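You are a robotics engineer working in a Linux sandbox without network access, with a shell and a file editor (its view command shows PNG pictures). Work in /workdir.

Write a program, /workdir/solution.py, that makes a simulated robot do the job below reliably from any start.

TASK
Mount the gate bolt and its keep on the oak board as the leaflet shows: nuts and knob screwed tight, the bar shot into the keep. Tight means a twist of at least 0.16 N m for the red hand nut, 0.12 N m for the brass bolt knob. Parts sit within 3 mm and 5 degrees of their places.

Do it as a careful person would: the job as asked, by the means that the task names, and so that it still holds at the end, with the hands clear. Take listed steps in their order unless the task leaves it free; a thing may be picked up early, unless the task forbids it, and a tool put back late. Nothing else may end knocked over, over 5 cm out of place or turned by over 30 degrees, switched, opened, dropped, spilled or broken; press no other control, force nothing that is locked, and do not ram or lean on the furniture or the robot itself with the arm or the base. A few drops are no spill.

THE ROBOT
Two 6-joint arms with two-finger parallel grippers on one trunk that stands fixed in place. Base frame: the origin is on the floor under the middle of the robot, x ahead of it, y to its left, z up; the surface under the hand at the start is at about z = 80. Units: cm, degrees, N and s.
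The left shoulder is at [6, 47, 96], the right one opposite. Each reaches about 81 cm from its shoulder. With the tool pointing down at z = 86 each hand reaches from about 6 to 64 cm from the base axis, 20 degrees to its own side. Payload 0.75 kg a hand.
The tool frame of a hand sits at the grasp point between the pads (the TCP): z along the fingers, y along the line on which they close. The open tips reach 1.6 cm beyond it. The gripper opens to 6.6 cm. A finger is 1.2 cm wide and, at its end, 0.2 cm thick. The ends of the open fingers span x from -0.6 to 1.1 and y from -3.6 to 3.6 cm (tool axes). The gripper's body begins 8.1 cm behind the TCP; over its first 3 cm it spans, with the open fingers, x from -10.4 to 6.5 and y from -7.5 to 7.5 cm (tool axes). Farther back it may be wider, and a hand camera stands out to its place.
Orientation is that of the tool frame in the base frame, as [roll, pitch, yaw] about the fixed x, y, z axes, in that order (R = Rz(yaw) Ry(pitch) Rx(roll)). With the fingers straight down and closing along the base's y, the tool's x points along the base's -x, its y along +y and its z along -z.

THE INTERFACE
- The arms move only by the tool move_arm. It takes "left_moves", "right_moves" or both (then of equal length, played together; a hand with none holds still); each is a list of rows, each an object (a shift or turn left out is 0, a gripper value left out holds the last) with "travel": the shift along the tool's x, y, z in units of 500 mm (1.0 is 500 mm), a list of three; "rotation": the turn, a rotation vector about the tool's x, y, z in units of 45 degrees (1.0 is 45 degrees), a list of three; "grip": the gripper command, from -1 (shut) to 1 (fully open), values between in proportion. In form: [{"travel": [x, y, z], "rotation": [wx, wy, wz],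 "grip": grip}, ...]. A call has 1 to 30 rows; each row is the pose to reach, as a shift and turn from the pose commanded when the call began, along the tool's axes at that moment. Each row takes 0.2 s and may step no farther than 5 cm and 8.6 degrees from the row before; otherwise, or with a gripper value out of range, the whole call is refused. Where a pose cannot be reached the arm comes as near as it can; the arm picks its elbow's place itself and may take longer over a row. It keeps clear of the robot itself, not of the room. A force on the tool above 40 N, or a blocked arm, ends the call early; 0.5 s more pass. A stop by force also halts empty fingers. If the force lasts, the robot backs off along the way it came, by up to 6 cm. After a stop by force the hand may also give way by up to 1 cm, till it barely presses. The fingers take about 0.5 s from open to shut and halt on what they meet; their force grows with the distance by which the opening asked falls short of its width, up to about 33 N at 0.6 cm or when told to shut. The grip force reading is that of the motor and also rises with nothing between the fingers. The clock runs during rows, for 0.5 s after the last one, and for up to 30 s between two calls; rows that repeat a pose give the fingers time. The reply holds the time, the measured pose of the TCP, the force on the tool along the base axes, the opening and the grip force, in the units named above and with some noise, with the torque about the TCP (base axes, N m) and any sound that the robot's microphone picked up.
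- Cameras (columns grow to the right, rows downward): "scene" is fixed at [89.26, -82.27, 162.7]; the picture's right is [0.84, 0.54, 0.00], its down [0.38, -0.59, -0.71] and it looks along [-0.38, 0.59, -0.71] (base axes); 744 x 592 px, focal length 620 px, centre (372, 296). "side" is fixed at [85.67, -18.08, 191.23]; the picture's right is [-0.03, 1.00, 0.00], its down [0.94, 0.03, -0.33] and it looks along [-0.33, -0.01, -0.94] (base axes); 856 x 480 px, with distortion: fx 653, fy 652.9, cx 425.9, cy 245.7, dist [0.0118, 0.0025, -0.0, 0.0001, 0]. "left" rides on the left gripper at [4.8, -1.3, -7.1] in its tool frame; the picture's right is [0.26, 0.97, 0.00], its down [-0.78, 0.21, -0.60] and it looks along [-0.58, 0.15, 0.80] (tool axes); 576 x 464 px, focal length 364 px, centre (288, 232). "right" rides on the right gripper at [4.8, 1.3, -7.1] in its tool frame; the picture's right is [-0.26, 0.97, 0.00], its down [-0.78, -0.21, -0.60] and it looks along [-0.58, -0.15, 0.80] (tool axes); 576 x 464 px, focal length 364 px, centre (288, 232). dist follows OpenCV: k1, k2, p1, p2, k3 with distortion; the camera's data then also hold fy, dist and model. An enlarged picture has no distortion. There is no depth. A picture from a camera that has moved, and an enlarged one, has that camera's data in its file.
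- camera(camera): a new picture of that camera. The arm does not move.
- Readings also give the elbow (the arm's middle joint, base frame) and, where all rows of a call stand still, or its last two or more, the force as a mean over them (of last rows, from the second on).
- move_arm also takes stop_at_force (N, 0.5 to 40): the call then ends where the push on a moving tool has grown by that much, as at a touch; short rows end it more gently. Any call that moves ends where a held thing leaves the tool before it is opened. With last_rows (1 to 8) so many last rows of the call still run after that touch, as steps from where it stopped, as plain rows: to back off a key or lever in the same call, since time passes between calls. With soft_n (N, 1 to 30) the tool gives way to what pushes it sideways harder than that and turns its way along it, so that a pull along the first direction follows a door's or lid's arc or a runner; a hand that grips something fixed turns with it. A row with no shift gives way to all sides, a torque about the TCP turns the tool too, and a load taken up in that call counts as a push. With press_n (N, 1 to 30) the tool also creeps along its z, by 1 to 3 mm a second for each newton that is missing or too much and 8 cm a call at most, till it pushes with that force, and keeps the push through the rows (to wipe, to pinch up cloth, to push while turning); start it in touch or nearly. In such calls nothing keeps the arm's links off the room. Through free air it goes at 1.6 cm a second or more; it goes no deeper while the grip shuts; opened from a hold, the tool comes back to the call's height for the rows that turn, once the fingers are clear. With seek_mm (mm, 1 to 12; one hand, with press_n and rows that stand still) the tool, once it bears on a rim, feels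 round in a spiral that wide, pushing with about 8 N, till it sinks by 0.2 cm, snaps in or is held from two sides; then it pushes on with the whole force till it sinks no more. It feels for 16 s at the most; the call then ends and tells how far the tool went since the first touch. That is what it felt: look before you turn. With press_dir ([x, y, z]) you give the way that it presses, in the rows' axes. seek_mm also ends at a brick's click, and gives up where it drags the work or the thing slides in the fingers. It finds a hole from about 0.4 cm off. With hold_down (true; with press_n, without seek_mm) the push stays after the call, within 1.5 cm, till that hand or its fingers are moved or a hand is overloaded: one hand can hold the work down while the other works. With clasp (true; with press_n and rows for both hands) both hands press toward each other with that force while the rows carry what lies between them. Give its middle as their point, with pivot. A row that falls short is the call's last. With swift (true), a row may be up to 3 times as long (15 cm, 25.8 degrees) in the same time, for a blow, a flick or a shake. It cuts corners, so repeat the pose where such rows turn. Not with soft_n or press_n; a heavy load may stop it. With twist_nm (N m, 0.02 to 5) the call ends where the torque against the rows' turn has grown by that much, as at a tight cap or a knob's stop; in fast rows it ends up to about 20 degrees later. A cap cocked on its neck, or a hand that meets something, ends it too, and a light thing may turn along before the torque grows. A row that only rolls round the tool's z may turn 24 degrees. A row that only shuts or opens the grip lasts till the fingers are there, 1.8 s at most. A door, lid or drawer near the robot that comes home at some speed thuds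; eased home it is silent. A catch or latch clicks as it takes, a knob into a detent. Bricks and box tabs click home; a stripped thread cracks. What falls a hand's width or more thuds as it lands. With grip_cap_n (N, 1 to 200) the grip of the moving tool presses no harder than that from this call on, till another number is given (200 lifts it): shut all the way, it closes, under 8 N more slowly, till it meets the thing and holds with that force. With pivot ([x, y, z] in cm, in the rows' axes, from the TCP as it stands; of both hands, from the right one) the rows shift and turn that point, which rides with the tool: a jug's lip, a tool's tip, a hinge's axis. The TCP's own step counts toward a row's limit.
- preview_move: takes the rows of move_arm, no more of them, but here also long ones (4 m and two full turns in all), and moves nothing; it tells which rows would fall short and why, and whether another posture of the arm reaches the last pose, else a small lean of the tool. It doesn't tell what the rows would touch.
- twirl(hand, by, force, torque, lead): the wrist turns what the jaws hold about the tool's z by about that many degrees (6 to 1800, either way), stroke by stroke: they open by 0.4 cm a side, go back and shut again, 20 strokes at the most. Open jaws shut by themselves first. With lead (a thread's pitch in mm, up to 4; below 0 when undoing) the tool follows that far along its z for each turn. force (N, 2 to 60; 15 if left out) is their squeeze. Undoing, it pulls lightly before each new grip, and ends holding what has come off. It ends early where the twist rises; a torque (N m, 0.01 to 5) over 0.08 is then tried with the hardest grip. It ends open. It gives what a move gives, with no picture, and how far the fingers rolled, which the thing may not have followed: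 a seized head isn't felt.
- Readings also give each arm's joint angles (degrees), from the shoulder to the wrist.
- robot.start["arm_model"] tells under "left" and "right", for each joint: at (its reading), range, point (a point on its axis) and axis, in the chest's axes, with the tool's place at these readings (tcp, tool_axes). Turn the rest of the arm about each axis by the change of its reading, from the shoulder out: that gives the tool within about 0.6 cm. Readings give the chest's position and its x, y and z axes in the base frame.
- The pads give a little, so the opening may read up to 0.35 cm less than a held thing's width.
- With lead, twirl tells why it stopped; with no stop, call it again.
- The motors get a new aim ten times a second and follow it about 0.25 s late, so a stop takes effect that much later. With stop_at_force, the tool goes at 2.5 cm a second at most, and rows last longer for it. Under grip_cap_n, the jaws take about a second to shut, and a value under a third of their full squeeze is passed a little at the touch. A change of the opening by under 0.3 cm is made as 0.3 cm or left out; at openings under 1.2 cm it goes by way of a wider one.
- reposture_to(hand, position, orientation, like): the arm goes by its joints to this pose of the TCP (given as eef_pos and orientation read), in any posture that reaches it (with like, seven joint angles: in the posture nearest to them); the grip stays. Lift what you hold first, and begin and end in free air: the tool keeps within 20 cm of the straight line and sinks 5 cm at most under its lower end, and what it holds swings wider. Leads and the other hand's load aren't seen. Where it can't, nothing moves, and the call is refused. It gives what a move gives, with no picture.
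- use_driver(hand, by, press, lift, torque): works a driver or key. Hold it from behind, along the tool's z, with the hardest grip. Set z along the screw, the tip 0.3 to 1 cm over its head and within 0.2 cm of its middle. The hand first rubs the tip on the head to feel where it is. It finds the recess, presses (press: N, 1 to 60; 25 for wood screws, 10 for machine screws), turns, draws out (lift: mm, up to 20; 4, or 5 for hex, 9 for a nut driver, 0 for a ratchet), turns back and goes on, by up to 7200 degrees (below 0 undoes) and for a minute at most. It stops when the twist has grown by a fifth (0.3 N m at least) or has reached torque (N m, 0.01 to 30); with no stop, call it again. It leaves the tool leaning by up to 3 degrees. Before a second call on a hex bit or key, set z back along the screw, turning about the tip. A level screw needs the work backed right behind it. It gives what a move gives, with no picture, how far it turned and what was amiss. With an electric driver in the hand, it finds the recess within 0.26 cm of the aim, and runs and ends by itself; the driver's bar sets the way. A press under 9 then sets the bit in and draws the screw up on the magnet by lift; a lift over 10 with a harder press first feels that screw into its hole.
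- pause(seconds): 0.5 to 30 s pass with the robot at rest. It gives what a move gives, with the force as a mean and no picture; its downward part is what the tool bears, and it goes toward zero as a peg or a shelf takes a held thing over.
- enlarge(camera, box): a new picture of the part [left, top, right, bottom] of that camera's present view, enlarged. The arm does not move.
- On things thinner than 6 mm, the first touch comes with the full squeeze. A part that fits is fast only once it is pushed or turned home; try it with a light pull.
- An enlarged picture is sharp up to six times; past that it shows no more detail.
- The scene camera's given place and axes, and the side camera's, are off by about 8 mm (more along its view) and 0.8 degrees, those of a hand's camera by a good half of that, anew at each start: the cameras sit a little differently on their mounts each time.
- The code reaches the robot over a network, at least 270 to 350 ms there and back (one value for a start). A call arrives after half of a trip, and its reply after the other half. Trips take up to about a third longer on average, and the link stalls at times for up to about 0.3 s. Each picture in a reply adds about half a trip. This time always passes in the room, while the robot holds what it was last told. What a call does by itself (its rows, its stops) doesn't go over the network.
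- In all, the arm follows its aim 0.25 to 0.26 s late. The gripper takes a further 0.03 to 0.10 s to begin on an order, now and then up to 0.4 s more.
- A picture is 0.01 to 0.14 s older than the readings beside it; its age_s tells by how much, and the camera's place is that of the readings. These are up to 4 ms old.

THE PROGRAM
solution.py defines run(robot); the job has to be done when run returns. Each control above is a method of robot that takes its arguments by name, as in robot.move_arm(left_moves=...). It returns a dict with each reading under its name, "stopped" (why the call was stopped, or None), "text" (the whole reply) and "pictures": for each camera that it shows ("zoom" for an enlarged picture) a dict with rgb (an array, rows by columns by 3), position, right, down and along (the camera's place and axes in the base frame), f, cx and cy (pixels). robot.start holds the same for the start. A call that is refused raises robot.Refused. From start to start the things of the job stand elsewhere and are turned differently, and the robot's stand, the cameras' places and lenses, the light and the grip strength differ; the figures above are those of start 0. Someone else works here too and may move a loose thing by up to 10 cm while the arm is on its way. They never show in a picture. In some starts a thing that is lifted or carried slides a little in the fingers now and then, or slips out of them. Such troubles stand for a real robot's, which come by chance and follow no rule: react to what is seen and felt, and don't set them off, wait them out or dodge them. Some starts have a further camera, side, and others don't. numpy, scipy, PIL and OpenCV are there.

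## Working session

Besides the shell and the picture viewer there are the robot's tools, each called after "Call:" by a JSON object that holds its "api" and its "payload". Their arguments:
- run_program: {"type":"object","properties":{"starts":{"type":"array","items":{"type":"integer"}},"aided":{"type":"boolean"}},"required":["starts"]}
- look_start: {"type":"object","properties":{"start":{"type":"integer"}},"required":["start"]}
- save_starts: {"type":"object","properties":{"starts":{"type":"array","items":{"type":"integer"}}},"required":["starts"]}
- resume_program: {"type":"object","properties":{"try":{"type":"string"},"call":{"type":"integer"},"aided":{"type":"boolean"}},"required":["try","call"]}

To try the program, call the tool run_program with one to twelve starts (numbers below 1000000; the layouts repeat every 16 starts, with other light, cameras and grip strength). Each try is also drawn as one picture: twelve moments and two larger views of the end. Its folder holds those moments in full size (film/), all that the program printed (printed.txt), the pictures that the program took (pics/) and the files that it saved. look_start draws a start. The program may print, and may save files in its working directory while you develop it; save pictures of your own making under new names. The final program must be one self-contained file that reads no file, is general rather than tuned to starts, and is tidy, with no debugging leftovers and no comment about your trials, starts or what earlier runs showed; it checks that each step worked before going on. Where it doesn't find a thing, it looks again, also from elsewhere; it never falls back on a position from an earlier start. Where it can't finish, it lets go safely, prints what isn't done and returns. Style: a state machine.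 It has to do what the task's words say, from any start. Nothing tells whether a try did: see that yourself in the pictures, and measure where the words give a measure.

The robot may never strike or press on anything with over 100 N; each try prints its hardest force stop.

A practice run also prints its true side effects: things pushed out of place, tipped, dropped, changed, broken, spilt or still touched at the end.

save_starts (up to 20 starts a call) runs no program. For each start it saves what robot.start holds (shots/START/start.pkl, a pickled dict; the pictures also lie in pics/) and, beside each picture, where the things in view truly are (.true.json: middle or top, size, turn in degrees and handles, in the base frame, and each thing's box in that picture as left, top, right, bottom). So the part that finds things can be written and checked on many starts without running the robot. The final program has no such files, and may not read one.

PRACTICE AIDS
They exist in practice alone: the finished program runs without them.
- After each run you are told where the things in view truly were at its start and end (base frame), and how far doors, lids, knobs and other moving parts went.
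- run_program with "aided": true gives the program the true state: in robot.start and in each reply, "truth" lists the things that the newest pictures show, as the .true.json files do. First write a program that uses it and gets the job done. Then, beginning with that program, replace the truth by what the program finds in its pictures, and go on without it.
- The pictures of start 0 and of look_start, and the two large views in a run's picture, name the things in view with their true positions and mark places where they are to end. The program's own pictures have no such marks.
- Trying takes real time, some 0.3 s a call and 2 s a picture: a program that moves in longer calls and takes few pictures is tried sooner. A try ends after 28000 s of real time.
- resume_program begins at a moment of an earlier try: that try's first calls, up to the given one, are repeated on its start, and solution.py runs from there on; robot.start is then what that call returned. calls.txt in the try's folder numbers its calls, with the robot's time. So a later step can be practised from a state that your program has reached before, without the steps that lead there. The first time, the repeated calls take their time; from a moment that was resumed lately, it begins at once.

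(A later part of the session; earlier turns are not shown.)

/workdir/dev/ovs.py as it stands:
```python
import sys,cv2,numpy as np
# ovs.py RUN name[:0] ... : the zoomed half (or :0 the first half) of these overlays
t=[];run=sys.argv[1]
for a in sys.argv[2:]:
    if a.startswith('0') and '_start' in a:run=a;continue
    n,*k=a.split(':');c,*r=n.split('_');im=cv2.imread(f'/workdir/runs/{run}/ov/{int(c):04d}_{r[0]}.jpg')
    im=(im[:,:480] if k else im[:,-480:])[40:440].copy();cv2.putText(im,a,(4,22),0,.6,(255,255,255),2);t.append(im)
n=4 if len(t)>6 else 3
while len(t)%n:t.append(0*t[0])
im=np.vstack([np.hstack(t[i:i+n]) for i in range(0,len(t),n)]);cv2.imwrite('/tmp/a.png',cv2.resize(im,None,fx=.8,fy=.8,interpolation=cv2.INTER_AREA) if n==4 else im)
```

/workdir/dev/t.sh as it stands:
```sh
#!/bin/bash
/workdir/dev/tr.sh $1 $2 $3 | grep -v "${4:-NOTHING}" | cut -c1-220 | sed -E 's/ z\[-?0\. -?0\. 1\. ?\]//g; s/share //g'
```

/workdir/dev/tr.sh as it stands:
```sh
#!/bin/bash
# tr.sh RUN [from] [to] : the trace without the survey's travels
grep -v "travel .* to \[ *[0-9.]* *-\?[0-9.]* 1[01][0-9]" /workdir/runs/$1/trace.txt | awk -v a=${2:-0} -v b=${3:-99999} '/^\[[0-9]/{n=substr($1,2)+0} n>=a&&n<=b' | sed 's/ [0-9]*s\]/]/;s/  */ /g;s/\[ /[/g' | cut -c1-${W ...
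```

View /tmp/a.png

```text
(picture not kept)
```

```bash
cd /workdir; sed -n 1,352p dev/src/20_shape.py
```

```text
# ---------------------------------------------------------------- shapes, and fitting them to pictures

# A material is told from its surroundings by one mix of R, G and B that is higher inside it.
ANY, BLACK, RED, STEEL = range(4)
SIGHT_LINE = np.r_[0.1:1:0.1, 1:4.5:0.2][:, None]
MIX = np.array([[0, 0, 0], [-1, 0, 0.6], [1, -2, 1], [-0.35, 0, 1]], float)


class Shape:
    """The edges of a rigid thing, with enough of its volume to tell which of them a camera sees."""

    def __init__(self, step, inner=0.4, graze=0.0):
        """inner is the weight of edges within the outline. An edge counts as hidden if the line of sight to it
        clears the body by less than the share graze of the distance."""
        self.step, self.rows, self.limbs, self.boxes, self.rounds = step, [], [], [], []
        self.inner, self.margin = inner, 0.03 - graze * SIGHT_LINE

    def edge(self, a, b, n1, n2, kind=ANY, smooth=False, weight=1.0, face=False):
        a, b = np.array(a, float), np.array(b, float)
        length = np.linalg.norm(b - a)
        count = max(1, round(length / self.step))
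        weight *= min(1.0, length / self.step)
        for t in (np.arange(count) + 0.5) / count:
            self.rows.append([*(a + t * (b - a)), *((b - a) / length), *n1, *n2, kind, smooth, weight, face])

    def prism(self, outline, lo, hi, kind, axes=(0, 1, 2), weights=(1.0, 1.0), face=False):
        """An anticlockwise outline in the first two axes, drawn out along the third."""
        A = np.eye(3)[list(axes)]
        pts = np.array(outline, float) @ A[:2]
        sides = unit(np.roll(pts, -1, 0) - pts)
        normals = np.cross(sides, A[2])
        for i, a in enumerate(pts):
            b = pts[(i + 1) % len(pts)]
            if weights[0]:
                self.edge(a + lo * A[2], b + lo * A[2], -A[2], normals[i], kind, weight=weights[0])
            self.edge(a + hi * A[2], b + hi * A[2], A[2], normals[i], kind, weight=weights[1], face=face)
            if weights[0]:
                smooth = normals[i] @ normals[i - 1] > 0.5
                self.edge(a + lo * A[2], a + hi * A[2], normals[i - 1], normals[i], kind, smooth, weights[0])

    def ring(self, centre, r, n1, n2, kind, weight=1.0, count=None, face=False, smooth=False):
        """A circle about z; the normals of the faces that meet in it are given as (outward, up)."""
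        count = count or max(12, round(2 * np.pi * r / self.step))
        for t in np.arange(count) * 2 * np.pi / count:
            out, up = np.array([np.cos(t), np.sin(t), 0]), np.array([0, 0, 1.0])
            self.rows.append([*(centre + r * out), -out[1], out[0], 0, *(n1[0] * out + n1[1] * up),
                              *(n2[0] * out + n2[1] * up), kind, smooth, weight, face])

    def lathe(self, xy, profile, kind, weight=1.0, foot=1.0):
        """A turned body; the profile lists (radius, height) from the bottom up, and may have a weight for each."""
        pts, weights = np.array(profile, float), np.broadcast_to(weight, len(profile))
        sides = unit(np.diff(pts, axis=0))
        normals = np.vstack([[0, -1], sides[:, ::-1] * [1, -1], [0, 1]])
        for i, (r, z) in enumerate(pts):
            if i or foot:
                self.ring(np.array([*xy, z]), r, normals[i], normals[i + 1], kind, weights[i] * (1 if i else foot),
                          smooth=normals[i] @ normals[i + 1] > 0.9)
        for a, b, n, weight in zip(pts, pts[1:], normals[1:], weights[1:]):
            if b[1] > a[1]:
                self.limbs.append((np.array([*xy, 0.0]), a, b, n, kind, weight))
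        self.rounds.append((np.array(xy, float), pts))

    def solid(self, lo, hi):
        self.boxes.append((np.array(lo, float), np.array(hi, float)))

    def inside(self, P, margin=np.array([0.03])):
        hit = np.zeros(P.shape[:-1], bool)
        for lo, hi in self.boxes:
            hit |= ((P > lo + margin) & (P < hi - margin)).all(-1)
        for xy, pts in self.rounds:
            r = np.interp(P[..., 2], pts[:, 1], pts[:, 0], left=-1, right=-1)
            hit |= np.hypot(P[..., 0] - xy[0], P[..., 1] - xy[1]) < r - margin[..., 0]
        return hit

    def seen(self, eye):
        """Points of the edges seen from eye: place, tangent, outward direction, material and weight."""
        rows = [np.asarray(self.rows)]
        self.rows = rows[0]
        for origin, a, b, n, kind, weight in self.limbs:
            d = eye - origin
            reach = (a[0] * n[0] - (d[2] - a[1]) * n[1]) / (n[0] * max(np.hypot(*d[:2]), 1e-6))
            if abs(reach) < 1:
                count = max(1, round(np.linalg.norm(b - a) / min(self.step, 0.2)))
                for t in np.arctan2(d[1], d[0]) + np.arccos(reach) * np.array([1, -1]):
                    B = np.array([[np.cos(t), np.sin(t), 0], [0, 0, 1]])
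                    normal, look = n @ B, 0.01 * unit(d - a @ B)
                    rows.append([[*(origin + (a + s * (b - a)) @ B), *(unit(b - a) @ B), *(normal + look),
                                  *(normal - look), kind, 1, weight, 0] for s in (np.arange(count) + 0.5) / count])
        rows = np.vstack(rows)
        to_eye = unit(eye - rows[:, :3])
        f1, f2 = (rows[:, 6:9] * to_eye).sum(1) > 0, (rows[:, 9:12] * to_eye).sum(1) > 0
        keep = (f1 ^ f2) | (f1 & f2 & (rows[:, 13] == 0))
        rows, to_eye, crease, f1 = rows[keep], to_eye[keep], (f1 & f2)[keep], f1[keep]
        line = to_eye[:, None] * SIGHT_LINE
        keep = ~self.inside(rows[:, None, :3] + line, self.margin).any(1)
        face = (rows[:, 15] > 0) & f1
        inner = ~face & (crease | self.inside(rows[:, None, :3] - line).any(1))
        out = np.where(face[:, None], rows[:, 9:12] - rows[:, 6:9] * (rows[:, 6:9] * rows[:, 9:12]).sum(1)[:, None],
                       rows[:, 6:9] + rows[:, 9:12])
        kind = np.where(inner, ANY, rows[:, 12]).astype(int)
        weight = rows[:, 14] * np.where(inner, self.inner, 1.0)
        return rows[keep, :3], rows[keep, 3:6], out[keep], kind[keep], weight[keep]


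class Group:
    """Shapes at given poses that are fitted as one. Screens are further shapes that only hide them;
    if marks are given, only the edges close to these points count."""

    def __init__(self, members, screens=(), marks=None):
        self.members, self.screens, self.marks = list(members), list(screens), marks

    def seen(self, eye):
        found = []
        for i, (shape, T) in enumerate(self.members):
            P, D, out, kind, weight = shape.seen(apply(inv(T), eye))
            P, free = apply(T, P), np.ones(len(P), bool)
            if self.marks is not None:
                free = np.linalg.norm(P[:, None] - self.marks, axis=2).min(1) < 0.9
            line = P[:, None] + unit(eye - P)[:, None] * SIGHT_LINE
            for other, place in self.members[:i] + self.members[i + 1:] + self.screens:
                free &= ~other.inside(apply(inv(place), line)).any(1)
            found.append([a[free] for a in (P, D @ T[:3, :3].T, out @ T[:3, :3].T, kind, weight)])
        return [np.concatenate(a) for a in zip(*found)]


def rounded(a, b, r):
    turn = np.radians([0, 30, 60, 90])
    return [((a - r) * sx + r * np.cos(t + k * np.pi / 2), (b - r) * sy + r * np.sin(t + k * np.pi / 2))
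            for k, (sx, sy) in enumerate([(1, 1), (-1, 1), (-1, -1), (1, -1)]) for t in turn]


SHEET, GUIDE_TOP, GUIDE_OUT, GUIDE_IN, HOLE_R = 0.3, 2.0, 0.97, 0.73, 0.36


def fitting(half, guides, holes):
    """The bolt plate or the keep: a sheet with holes, under square guides that run along x."""
    s = Shape(0.25)
    s.prism(rounded(half, 2.9, 0.4), 0, SHEET, BLACK, weights=(0.7, 1.0))
    s.solid([-half + 0.05, -2.85, 0], [half - 0.05, 2.85, SHEET])
    o, i, top, roof = GUIDE_OUT, GUIDE_IN, GUIDE_TOP, GUIDE_TOP - GUIDE_OUT + GUIDE_IN
    arch = [(i, SHEET), (o, SHEET), (o, top - 0.2), (o - 0.06, top - 0.06), (o - 0.2, top), (0.2 - o, top),
            (0.06 - o, top - 0.06), (-o, top - 0.2), (-o, SHEET), (-i, SHEET), (-i, roof), (i, roof)]
    for x in guides:
        s.prism(arch, x - 1, x + 1, BLACK, axes=(1, 2, 0))
        s.solid([x - 1, 0.05 - o, roof], [x + 1, o - 0.05, top])
        s.solid([x - 1, i, 0], [x + 1, o, top - 0.1])
        s.solid([x - 1, -o, 0], [x + 1, -i, top - 0.1])
    for x, y in holes:
        s.ring(np.array([x, y, SHEET]), HOLE_R, (0, 1), (-1, 0), ANY, 1.2)
    return s


OAK_TOP, STUD_TOP, PLATE_X, KEEP_X = 3.6, 1.2, -2.0, 6.7
STUDS = [(PLATE_X - 1, 2), (PLATE_X + 1, -2), (KEEP_X, -2)]
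TRAY_STANDS = [((x - a, y - b, 0), (x + a, y + b, 0.85)) for x, y, a, b in (
    (-12, -4.8, 0.35, 1.5), (-2, -4.8, 0.35, 1.5), (-13, 3.1, 0.35, 2.6), (-5, 3.1, 0.35, 2.6), (6.9, -3.3, 1.7, 1.5),
    (2.5, 5, 0.25, 0.25), (8.25, 5, 0.25, 0.25), (14, 5, 0.25, 0.25))]
LEAFLET_PANEL, LEAFLET_SLOPE = 30.0, rot(-28 * X)


def stud(s, xy, top=STUD_TOP, weight=2.0):
    s.lathe(xy, [(0.3, 0), (0.3, top - 0.12), (0.2, top)], STEEL, weight, foot=0.3)


def oak_board():
    s = Shape(0.4)
    for a, b in ((-10.5, 4.66), (5.06, 10.5)):
        s.solid([a, -5, -OAK_TOP], [b, 5, 0])
        for y in (-4.98, 4.98):
            s.edge((a, y, -0.03), (b, y, -0.03), Z, np.sign(y) * Y)
        for x, side in ((a, -1), (b, 1)):
            s.edge((x, -5, -0.03), (x, 5, -0.03), Z, side * X)
    for xy in STUDS:
        stud(s, xy)
    stud(s, (KEEP_X, 2), 0.9)
    return s


def hand_nut():
    s = Shape(0.15)
    s.lathe((0, 0), [(0.65, 0), (0.65, 1.8), (1.19, 1.8), (1.19, 2.8)], RED, foot=0.7)
    s.ring(np.array([0, 0, 2.8]), 0.32, (0, 1), (-1, 0), ANY)
    return s


def knob():
    s = Shape(0.15, inner=1.0, graze=0.05)
    s.lathe((0, 0), [(0.2, 0), (0.3, 0.12), (0.3, 0.7), (0.55, 0.7), (0.55, 2.93), (1.24, 3.48), (1.22, 4.36),
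                     (0.9, 4.61), (0.5, 4.74), (0.05, 4.8)], ANY, [2.5] * 5 + [1] * 5)
    return s


def steel_bar(hole):
    s = Shape(0.3)
    h = 0.65
    for k in range(4):
        R = rot([90 * k, 0, 0])
        up, side = R @ [0, 0, 1.0], R @ [0, 1.0, 0]
        s.edge(R @ [-8, h, h], R @ [8, h, h], up, side, ANY)
        for e in (-1, 1):
            slope = unit(up * 0.5 + [0.24 * e, 0, 0])
            s.edge(R @ [8 * e, -h, h], R @ [8 * e, h, h], up, slope, ANY, weight=1.5)
            s.edge(R @ [8.5 * e, -0.41, 0.41], R @ [8.5 * e, 0.41, 0.41], slope, (e, 0, 0), ANY, weight=3)
    if hole:
        s.ring(h * Z, 0.32, (0, 1), (-1, 0), ANY, 4.0, count=16)
    s.solid([-8, -h, -h], [8, h, h])
    s.solid([-8.5, -0.41, -0.41], [8.5, 0.41, 0.41])
    return s


def parts_board():
    s = Shape(0.6)
    s.prism([(16.5, 8.5), (-16.5, 8.5), (-16.5, -8.5), (16.5, -8.5)], -0.9, 0, ANY, weights=(0, 1.0))
    for lo, hi in TRAY_STANDS:
        s.prism([hi[:2], (lo[0], hi[1]), lo[:2], (hi[0], lo[1])], 0, hi[2], ANY, weights=(0, 2.0))
    return s


def leaflet():
    s = Shape(0.8)
    foot, top = np.array([0, -9.65, 0.1]), np.array([0, -9.65, 0]) + LEAFLET_PANEL * LEAFLET_SLOPE[:, 2]
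    front = -LEAFLET_SLOPE[:, 1]
    for side in (-1, 1):
        s.edge(foot + 21 * side * X, top + 21 * side * X, front, side * X)
        s.edge((21 * side, -9.65, 0.2), (21 * side, 9.65, 0.2), Z, side * X)
    s.edge(foot - 21 * X, foot + 21 * X, front, -Z)
    s.edge(top - 21 * X, top + 21 * X, front, Y)
    return s


def candidates(view, uv, normal, kind, span):
    """Looks across each edge point for steps in colour: the best three, as offsets and strengths."""
    step = max(0.5, span / 12)
    s = np.arange(-span - 2 * step, span + 2.01 * step, step)
    along = normal[:, ::-1] * [1, -1]
    grid, side = uv[:, None] + s[:, None] * normal[:, None], along[:, None] * max(1.2, step)
    strips = view.sample(np.hstack([grid - side, grid, grid + side]), max(0.7, 0.7 * step))
    strip = strips.reshape(len(uv), 3, len(s), 3).mean(1)
    change = strip[:, 2:] - strip[:, :-2]
    level = np.sqrt(strip[:, 1:-1].mean(2) + 25)
    plain = np.linalg.norm(change, axis=2) * 0.5
    strength = np.where(kind[:, None] == ANY, plain, -np.einsum("nsc,nc->ns", change, MIX[kind])) / level
    a, b, c = strength[:, :-2], strength[:, 1:-1], strength[:, 2:]
    peak = np.where((b > a) & (b >= c) & (b > 0), b, 0)
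    offset = s[2:-2] + step * 0.5 * (a - c) / np.minimum(a - 2 * b + c, -1e-6)
    best = np.argsort(-peak, axis=1)[:, :3]
    peak, offset = np.take_along_axis(peak, best, 1), np.take_along_axis(offset, best, 1)
    return np.where(peak > 0, offset, 0), peak ** 2 / (peak ** 2 + 0.25) * (peak / (peak[:, :1] + 1e-6)) ** 0.5


def edge_points(shape, T, view):
    P, D, out, kind, weight = shape.seen(apply(inv(T), view.T[:3, 3]))
    W = apply(T, P)
    uv = view.project(W)
    tangent = view.project(W + 0.01 * D @ T[:3, :3].T) - uv
    normal = unit(tangent[:, ::-1] * [1, -1] + 1e-9)
    normal *= np.where((normal * (view.project(W + 0.01 * out @ T[:3, :3].T) - uv)).sum(1) < 0, -1, 1)[:, None]
    depth = view.depth(W)
    weight = weight * np.clip(np.linalg.norm(tangent, axis=1) * depth / view.f / 0.007, 0, 1)
    ok = view.shows(W)
    return P[ok], uv[ok], normal[ok], kind[ok], weight[ok], depth[ok]


NUDGES = [nudged(np.eye(4), 1e-3 * e) for e in np.eye(6)]


def fit(sights, T, sigma, spans, prior=None, frame=np.eye(4)):
    """Moves the pose T until a shape's edges lie on the pictures' edges; sights pairs shapes with views.

    sigma (cm and degrees, at and along a frame in the shape) is how far it may stray from the prior pose,
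    and spans are how far the edges are sought in each round. Returns the pose and the share of edges found.
    """
    prior = T if prior is None else prior
    R, p = frame[:3, :3], frame[:3, 3]
    A = np.block([[R.T, np.radians(np.cross(p, R.T))], [np.zeros((3, 3)), R.T]]) / np.asarray(sigma)[:, None]
    stiff, share = A.T @ A, 0.0
    for span in spans:
        parts = []
        for shape, view in sights:
            P, uv, normal, kind, weight, depth = edge_points(shape, T, view)
            if len(P) < 6:
                continue
            scale = view.f / np.median(depth)
            pixels = max(2.5, span * scale)
            offset, strength = candidates(view, uv, normal, kind, pixels)
            J = np.stack([((view.project(apply(T @ step, P)) - uv) * normal).sum(1) * 1e3 for step in NUDGES], 1)
            noise = np.full(len(P), np.hypot(0.4, 0.012 * scale))
            parts.append((J, offset, strength, weight, np.full(len(P), pixels), noise))
        if not parts:
            return T, 0.0
        J, offset, strength, weight, pixels, noise = (np.concatenate(a) for a in zip(*parts))
        away = inv(T) @ prior
        x0, x = np.r_[away[:3, 3], rotvec(away[:3, :3])], np.zeros(6)
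        for width in (0.7, 0.5, 0.4, 0.3, 0.22, 0.16, 0.16):
            tolerance = np.maximum(width * pixels, 1.3 * noise)
            miss = offset - (J @ x)[:, None]
            like = strength * np.exp(-0.5 * (miss / tolerance[:, None]) ** 2)
            total = like.sum(1) + 1e-9
            w = weight * total / (total + 0.15) / np.maximum(tolerance, noise) ** 2
            H = J.T @ (J * w[:, None]) + stiff
            x = x + np.linalg.solve(H, J.T @ (w * (like * miss).sum(1) / total) + stiff @ (x0 - x))
        T = nudged(T, x)
        near = strength * np.exp(-0.5 * ((offset - (J @ x)[:, None]) / (2.5 * noise[:, None])) ** 2)
        share = near.max(1) @ weight / weight.sum()
    return T, share


def surest(fits):
    return max(fits, key=lambda found: found[1], default=(None, 0.0))


FINGER_TIP = 1.6
PAD = np.array([0.33, 0, FINGER_TIP])  # midway between the fingertips, in the tool's frame


def finger_corners(side, width, length):
    """The four corners of a finger's section at that distance from its tip, in the tool's frame."""
    x0, x1 = -0.163 - 0.367 * length, 0.83 + 0.189 * length
    y0, y1 = width / 2 + 0.1 * length, width / 2 + 0.147 + 0.455 * length
    return np.array([[x, side * y, FINGER_TIP - length] for x, y in ((x0, y0), (x1, y0), (x1, y1), (x0, y1))])


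def fingers(width):
    s = Shape(0.12)
    for side in (-1, 1):
        tip, root = finger_corners(side, width, 0), finger_corners(side, width, 4.0)
        normals = unit(np.cross(np.roll(tip, -1, 0) - tip, tip - root)) * side
        for i in range(4):
            s.edge(tip[i], root[i], normals[i - 1], normals[i], BLACK, weight=0.4)
            s.edge(tip[i], tip[(i + 1) % 4], (0, 0, 1), normals[i], BLACK, weight=2.0)
    return s


@functools.cache
def hand_balls(opening, sign, lengths=(0.45, 1.1, 2, 3.2, 4.5, 6)):
    """The hand's bulk as balls (x, y, z, radius) in the tool's frame."""
    balls = [[*p, 0] for side in (-1, 1) for length in lengths for p in finger_corners(side, opening, length)]
    for side in (-1, 1):
        balls += [[0, side * (opening / 2 + 2.2), -6.5, 2.2], [0, side * 2.8, -9.3, 2.7],
                  [-0.5, side * 5.7, -9.3, 2.2], [0.5, side * 5.7, -9.3, 2.2], [-8.3, side * 0.8, -10.4, 2.9]]
    return np.array(balls + [[-4.5, 0, -11.3, 2.9], [5.5, -1.3 * sign, -7.9, 1.6], [0, 0, -13, 3.7], [0, 0, -17, 3.5]])


def placed(T, balls):
    return np.c_[apply(T, balls[:, :3]), balls[:, 3]]


def apart(a, b):
    """How far each of the balls a is from the nearest of the balls b."""
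    return (np.linalg.norm(a[:, None, :3] - b[:, :3], axis=2) - b[:, 3]).min(1) - a[:, 3]
```

```bash
cd /workdir; for s in 65 66 72; do echo == $s; grep -v "travel\|settle" runs/039_start$s/trace.txt | sed -n '/keep, check/,$p' | grep "keep" | grep -v "=====" | cut -c1-200 | head -9; done; python dev/ovs.py 039_start65 188_first 234_first 280_first 039_start66 180_first 039_start72 242_first 288_first
```

```text
== 65
[141 269s] PRINT keep, check: the keep does not lie in its place
      keep [ 34.48 -31.76  83.55] z[ 0.02 -0.02  1.  ] yaw89.2 
[188 379s] identify keep share 0.49 d[-0.12  0.29  0.78] [ 4.07 -2.33  1.25]
[188 379s] identify keep share 0.49 d[0.09 0.   1.29] [-5.   -3.9   0.21]
[188 379s] PRINT keep, pick: the keep is not where it was
      keep [ 34.48 -31.87  83.6 ] z[ 0.02 -0.01  1.  ] yaw89.0 
[234 487s] identify keep share 0.48 d[-0.1   0.27  0.81] [ 3.61 -2.96  1.07]
[234 487s] identify keep share 0.50 d[ 0.11 -0.01  1.35] [-5.3  -4.38 -0.08]
[234 487s] PRINT keep, pick: the keep is not where it was
== 66
[133 246s] PRINT keep, check: the keep does not lie in its place
      keep [ 44.48 -16.76  83.41] z[ 0.02 -0.01  1.  ] yaw88.7 
[180 357s] identify keep share 0.49 d[0.06 0.17 0.99] [ 4.5  -2.99  1.31]
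[180 357s] identify keep share 0.49 d[0.38 1.32 1.  ] [ 4.49 -3.01  1.27]
[180 357s] PRINT keep, pick: the keep is not where it was
      keep [ 45.13 -16.94  83.54] z[0.01 0.   1.  ] yaw88.5 
[225 462s] identify keep share 0.50 d[-0.12  0.27  1.14] [ 8.41 -2.97  2.06]
[225 462s] identify keep share 0.49 d[0.22 1.42 0.96] [-24.02  -2.76  -2.53]
[225 462s] PRINT keep, pick: the keep is not where it was
== 72
[195 370s] PRINT keep, check: the keep does not lie in its place
      keep [ 50.26 -32.01  83.61] z[0.01 0.01 1.  ] yaw88.7 
[242 477s] identify keep share 0.47 d[-0.12  0.23  0.93] [ 4.24 -3.2   1.46]
[242 477s] identify keep share 0.51 d[ 0.11 -0.06  1.52] [-4.17 -4.69  0.6 ]
[242 477s] PRINT keep, pick: the keep is not where it was
      keep [ 50.34 -31.99  83.61] z[-0.   -0.01  1.  ] yaw89.0 
[288 585s] identify keep share 0.48 d[0.01 0.22 0.88] [ 3.45 -2.83  0.27]
[288 585s] identify keep share 0.50 d[ 0.18 -0.04  1.6 ] [-4.55 -5.82 -0.39]
[288 585s] PRINT keep, pick: the keep is not where it was
```

View /tmp/a.png

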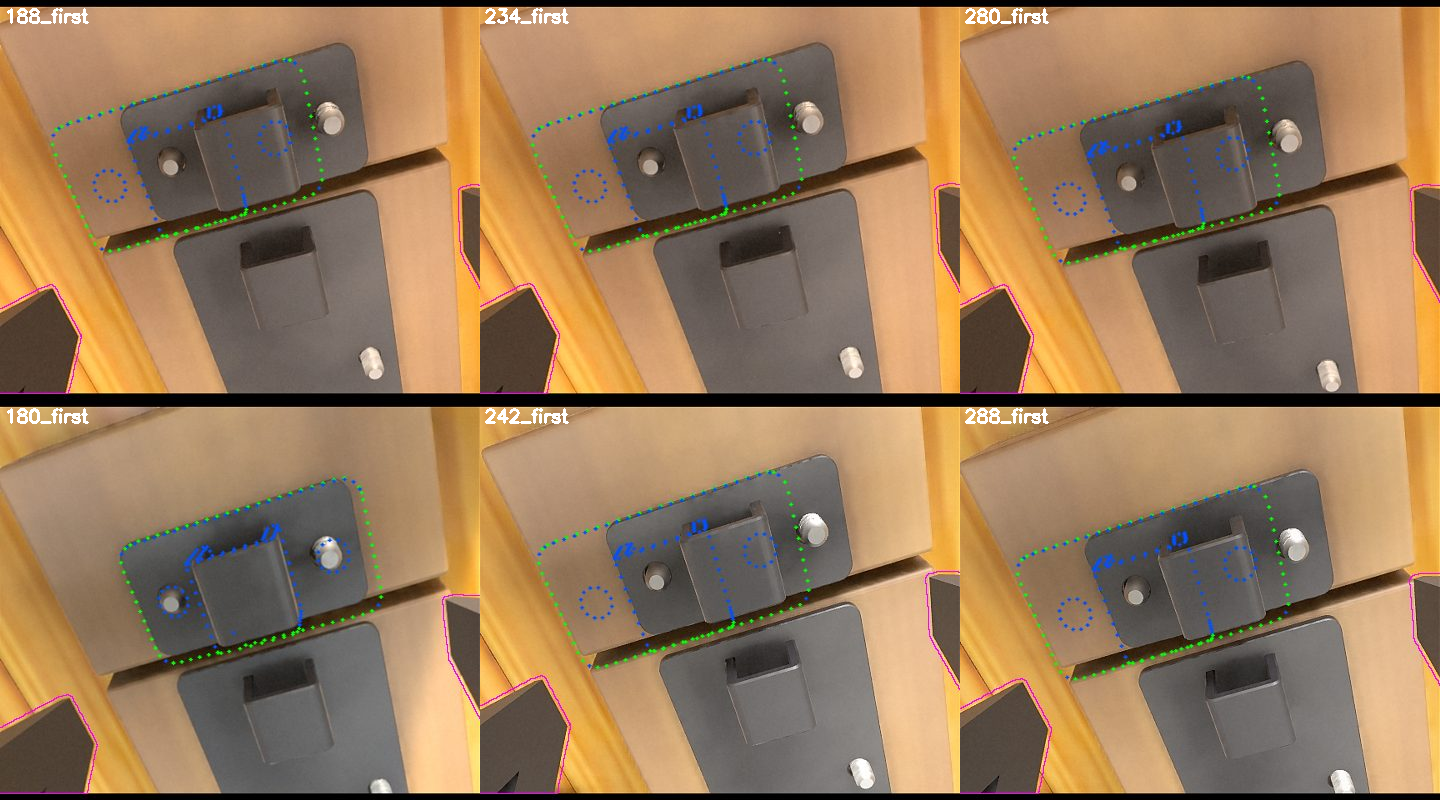

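```bash
cd /workdir; dev/t.sh 039_start68 735 832 | cut -c1-210 | grep -v "travel right to \[ *[0-9]*\. .*lean\|travel left to \[ *[0-9]*\. " | head -70; grep "^78[0-3] \|^77[0-9] " runs/039_start68/moves.txt | cut -c1-150
```

```text
[735] travel left to [37.73 -0.48 89.02] lean 18 miss [-0.23 -0.32 0.55] q [55. 36. 72. 4. 55. 86.]
[736] identify knob 0.60 d[1.59 -0.08 -0.16] [1.64 -9.63 0.04]
[736] ===== PLAN knob cpu 154
[736] fetch left give cost 11.2 thing [36.5 -3.79 81.42] z[0.85 0.5 0.13] yaw30.6 spot None
[736] ===== PICK knob cpu 156
[737] travel left to [36.35 -1.29 88.48] lean 19 miss [-0.24 -0. -0.03] q [60. 36. 72. -9. 54. 94.]
[738] identify knob 0.65 d[0.6 -0.14 0.26] [-1.45 -5.32 -0.01]
[743] settle 0.040 miss [-0.03 -0.02 0.13 -0.01 0.1 -0.22]
[746] close_in miss [0.02 0.17 -0.2 0.14 0.22 0.21] w0.99
[746] grasp 0.61 d[-0.03 0.01 0.06] [-0.08 0.57 0. ] w0.99
[748] sight_held 0.76 d[0.2 -0.06 0.1 ] [-1.72 -2.67 -0.01] w0.99 nominal [1.87 0.01 1.58]
[748] ===== HAND_OVER knob cpu 156
[749] travel left to [37.5 -4. 91. ] lean 35 miss [-0. 0.05 -0.17] q [52. 35. 74. 29. 46. -54.]
[750] sight_held 0.78 d[0. 0.01 0. ] [-0.54 0.54 -0. ] w0.99 nominal [1.87 0.01 1.58]
[751] travel right to [37.93 -11.67 95.96] lean 46 miss [-0.22 0.19 0.26] q [32. 14. 104. 54. 52. 111.]
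[752] identify knob 0.78 d[0.01 -0.3 0.33] [-3.57 -2.66 -0.03]
[756] settle 0.031 miss [0.03 0.03 -0.02 0.04 -0.08 -0.44]
[758] close_in miss [-0.01 -0.02 0.08 0.05 0.17 -0.14] w2.38
[758] grasp 0.63 d[-0.03 0.17 -0.09] [2.34 0.6 0. ] w2.38
[762] sight_held 0.85 d[0.51 -0.32 -0. ] [-4.8 -5.36 -0.01] w2.38 nominal [0.83 0.02 5.06]
[762] ===== SEAT knob cpu 157
[764] travel right to [44.99 -29.24 94.68] lean 7 miss [0.03 -0.13 0.08] q [22. 14. 94. 7. 68. -59.]
[766] sight_oak 0.77 d[0.12 0.06 0.01] [-0.05 0.46 0.11] [44.97 -29.88 83.65] yaw-88.6
[766] refit bar 0.73 d[-0.01 0.01 0. ] [0. -0. -0.06] [-0.35 0.06 0.96] yaw-0.0
[766] sight_marks 0.76 [0. -0.] -0.02 | 0.80 [-0. 0.] -0.08
[768] sight_held 0.88 d[0.31 -0.13 -0.36] [-3.9 -4.61 -0.03] w2.35 nominal [0.86 0.01 5.57]
[770] sight_marks 0.77 [-0.03 -0.04] 0.12 | 0.78 [-0.01 0.01] -0.16
[774] settle 0.051 miss [0.05 0. 0.04 -0.03 -0.46 -0.16]
[777] sight_held 0.86 d[0.34 -0.14 0.1 ] [-4.18 -4.9 -0.05] w2.35 nominal [0.82 0.16 5.6 ]
[779] sight_held 0.85 d[0.34 -0.12 0.14] [-3.79 -4.54 0.16] w2.35 nominal [0.72 0.15 5.61]
[779] lower -0.1 part-goal [0. 0.06 0.82 1.32 -0.36 -0.06] entry 0.72
[780] wind False 110 twist 0.041 q5 60
[782] sight_marks 0.68 [-0.1 -0.1] 0.25 | 0.96 [-0. -0.02] -0.23
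[783] STOP stopped in row 6 (right hand): the held thing left the tool; the commanded pose is now the measured one
[783] is_fast FAIL
[783] PRINT knob, seat: the right arm stopped in row 6 (right hand): the held thing left the tool; the commanded pose is now the measured one
[783] ===== RECOVER knob cpu 162
[787] ===== SURVEY knob cpu 162
[829] measure_joints [578, 774] [array([-0.71, 0.14, -0.47, 0.78, 0.04, 2.8 ]), array([0.55, -0.31, 0.37, -1.85, -1.8 , -2.78])]
[829] survey missed [] oak [45.33 -29.73 83.58] yaw-88.6 
 knob [45.18 -34.51 84.04] z[-0.95 -0.31 -0.07] yaw18.3
[829] ===== PLAN knob cpu 188
[829] fetch None
[829] PRINT knob, plan: the knob is out of reach
[829] ===== RECOVER knob cpu 188
771 1600.3 r rows4 p[45.12, -29.07, 91.07] F[-5.6, -2.4, -1.2] M[0.19, -0.18, -0.03] w2.35 f33.3
772 1602.0 r rows4 p[45.26, -29.03, 91.19] F[-7.4, -3.3, -1.1] M[0.09, -0.25, -0.02] w2.35 f33.0
773 1603.8 r rows4 p[45.26, -29.03, 91.18] F[0.1, 0.6, 1.4] M[0.04, -0.17, -0.01] w2.35 f33.6
774 1605.5 r rows4 p[45.1, -29.1, 91.02] F[-5.2, -2.7, 0.3] M[0.15, -0.3, -0.02] w2.35 f33.5
775 1607.3 r rows5 p[45.2, -29.1, 90.96] F[2.4, 0.7, 10.2] M[-0.06, 0.4, 0.04] w2.35 f32.6
776 1608.8 r rows3 p[45.19, -29.11, 90.95] F[-0.5, -1.0, 12.7] M[-0.02, 0.08, -0.01] w2.35 f33.5
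778 1615.8 r rows27 p[44.99, -29.06, 90.97] F[4.6, 2.4, -4.4] M[0.12, -0.28, -0.02] w2.35 f33.3
780 1620.5 r rows15 p[45.09, -29.15, 90.97] F[-8.7, -3.9, 5.2] M[0.08, -0.04, 0.05] w2.35 f32.8
783 1624.6 r rows7 p[45.15, -29.1, 92.12] F[-1.8, -1.4, -0.3] M[-0.04, -0.1, 0.02] w0.0 f20.1
```

```bash
cd /workdir; dev/t.sh 039_start73 560 633 | cut -c1-210 | head -60
```

```text
[560] sight_oak 0.71 d[0.01 -0.01 0.01] [0.01 0.15 0.05] [34.58 -15.8 83.72] yaw-82.0
[560] refit nut 3 0.79 d[-0.02 -0.06 -0. ] [-0.04 0.28 -0. ] [6.66 -1.95 0.47] z[0.04 -0.02 1. ] yaw0.0
[563] close_in miss [-0.03 -0.03 -0.28 -0.02 0.65 -0.07] w2.27
[565] wind False 265 twist -0.005 q5 97
[565] ===== SCREW nut 3 cpu 79
[570] sight_oak 0.72 d[0.02 -0.02 0.04] [1.29 -0.01 -0.11] [34.56 -15.83 83.75] z[-0.02 -0. 1. ] yaw-82.1
[570] refit nut 3 0.79 d[0.01 0.07 0.01] [0.04 -0.18 0. ] [6.67 -1.89 0.41] z[0.03 -0.02 1. ] yaw0.0
[572] close_in miss [0.03 -0.04 -0.03 -0.07 0.16 0.19] w2.29
[574] wind False 265 twist 0.076 q5 99
[574] ===== SCREW nut 3 cpu 80
[579] sight_oak 0.71 d[0.01 -0.01 0. ] [0.1 0.06 -0.16] [34.55 -15.84 83.75] z[-0.03 -0. 1. ] yaw-82.3
[579] refit nut 3 0.81 d[0.01 0.01 0. ] [0.17 -0.3 0. ] [6.68 -1.88 0.34] z[0.03 -0.02 1. ] yaw0.0
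[582] close_in miss [0.09 -0.01 -0.06 -0.25 -0.06 0.03] w2.31
[583] STOP stopped in row 9 (right hand): the torque grew by the amount asked; the commanded pose is now the measured one
[583] wind True 265 twist -0.126 q5 -107
[583] ===== TIGHTEN nut 3 cpu 81
[588] sight_oak 0.73 d[-0.02 -0. -0.01] [-0.25 -0.23 0.06] [34.55 -15.82 83.74] z[-0.02 -0. 1. ] yaw-82.2
[588] refit nut 3 0.81 d[-0.01 -0.03 -0.02] [-0.23 -0.01 -0. ] [6.68 -1.9 0.32] z[0.03 -0.02 1. ] yaw0.0
[591] close_in miss [-0.05 -0.06 -0.1 -0.16 0.11 0.09] w2.25
[596] PRINT nut 3: done
[596] ===== PLAN nut 3 cpu 83
[596] fetch left give cost 12.2 thing [21.59 30.76 81.53] z[0.95 0.31 -0. ] yaw107.9 spot None
[596] ===== PICK bar cpu 90
[600] travel left to [22.7 27.32 88.96] lean 8 miss [-0.09 -0.18 0.28] q [51. -3. 130. -3. 61. -19.]
[601] identify bar 0.84 d[-0.13 -0.21 0.19] [-0.08 0.08 2.04]
[605] settle 0.061 miss [0.03 0.05 0.03 0.19 0.06 -0.01]
[608] close_in miss [-0.3 -0.03 -0.18 0.38 0.48 -0.29] w1.26
[608] grasp 0.68 d[-0.11 -0.17 0.03] [-0.02 0.04 -0.22] w1.26
[610] sight_held 0.61 d[0.86 0.25 -0.01] [-0.11 0.52 -0.33] w1.26 nominal [2.69 -0.01 1.8 ]
[610] ===== HAND_OVER bar cpu 94
[612] travel left to [34. 4. 91.] lean 55 miss [-0.02 -0.07 0.29] q [39. 30. 94. 65. 61. 111.]
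[613] sight_held 0.79 d[-0.17 -0.08 -0.02] [-0.18 0.78 -1.51] w1.26 nominal [2.51 -0.02 1.84]
[614] travel right to [28.98 -0.25 95.8 ] lean 54 miss [0.09 0.18 0.91] q [81. 27. 89. -60. 65. -16.]
[615] identify bar 0.56 d[-0.25 -0.2 0.29] [0.06 -2.98 -3.25]
[615] identify bar 0.57 d[-0.6 -1.36 0.29] [0.06 -3.3 -3.3 ]
[617] travel left to [34. 4. 91.] lean 45 miss [-0.1 -0.01 0.2 ] q [42. 28. 91. 52. 58. 19.]
[618] sight_held 0.74 d[-0.12 0.1 0.03] [-0.14 -0.78 2.04] w1.26 nominal [2.45 -0.03 1.84]
[619] travel right to [31.97 -2.78 94.94] lean 53 miss [0.02 0.07 0.66] q [44. 21. 100. 64. 51. 1.]
[620] identify bar 0.60 d[0.33 0.26 0.13] [0.07 -1.75 2.93]
[620] identify bar 0.50 d[-0.49 -2.41 2.14] [0.16 -0.71 3.78]
[623] grasp 0.27 d[0.48 -0.13 0.85] [0.01 -3.87 -0.47] w3.23
[623] PRINT bar, hand_over: the bar is not where it was
[623] ===== RECOVER bar cpu 97
[627] travel left to [22.82 27.76 83.16] lean 161 miss [-11.2 23.76 -9.49] q [42. 26. 90. 51. 60. 21.]
[627] PRINT bar, recover: the left arm cannot reach that far
[627] ===== RECOVER bar cpu 97
[630] travel left to [22.82 27.76 83.16] lean 161 miss [-11.22 23.78 -11.48] q [42. 25. 89. 50. 62. 24.]
[630] PRINT bar, recover: the left arm cannot reach that far
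[630] ===== RECOVER bar cpu 97
[633] travel left to [22.82 27.76 83.16] lean 161 miss [-11.23 23.76 -13.33] q [42. 23. 87. 48. 64. 27.]
[633] PRINT bar, recover: the left arm cannot reach that far
```

```bash
cd /workdir; ls runs/039_start73/ov | tail -12 | tr '\n' ' '; python dev/ovs.py 039_start73 601_first 608_grasp 610_held 613_held 615_first 618_held 620_first 623_grasp; cp /tmp/a.png /tmp/b.png;  python dev/ovs.py 039_start68 762_held 768_held 777_held 779_held 782_marks 782_marks:0
```

```text
0579_oak.jpg 0579_refit.jpg 0588_oak.jpg 0588_refit.jpg 0601_first.jpg 0608_grasp.jpg 0610_held.jpg 0613_held.jpg 0615_first.jpg 0618_held.jpg 0620_first.jpg 0623_grasp.jpg 
```

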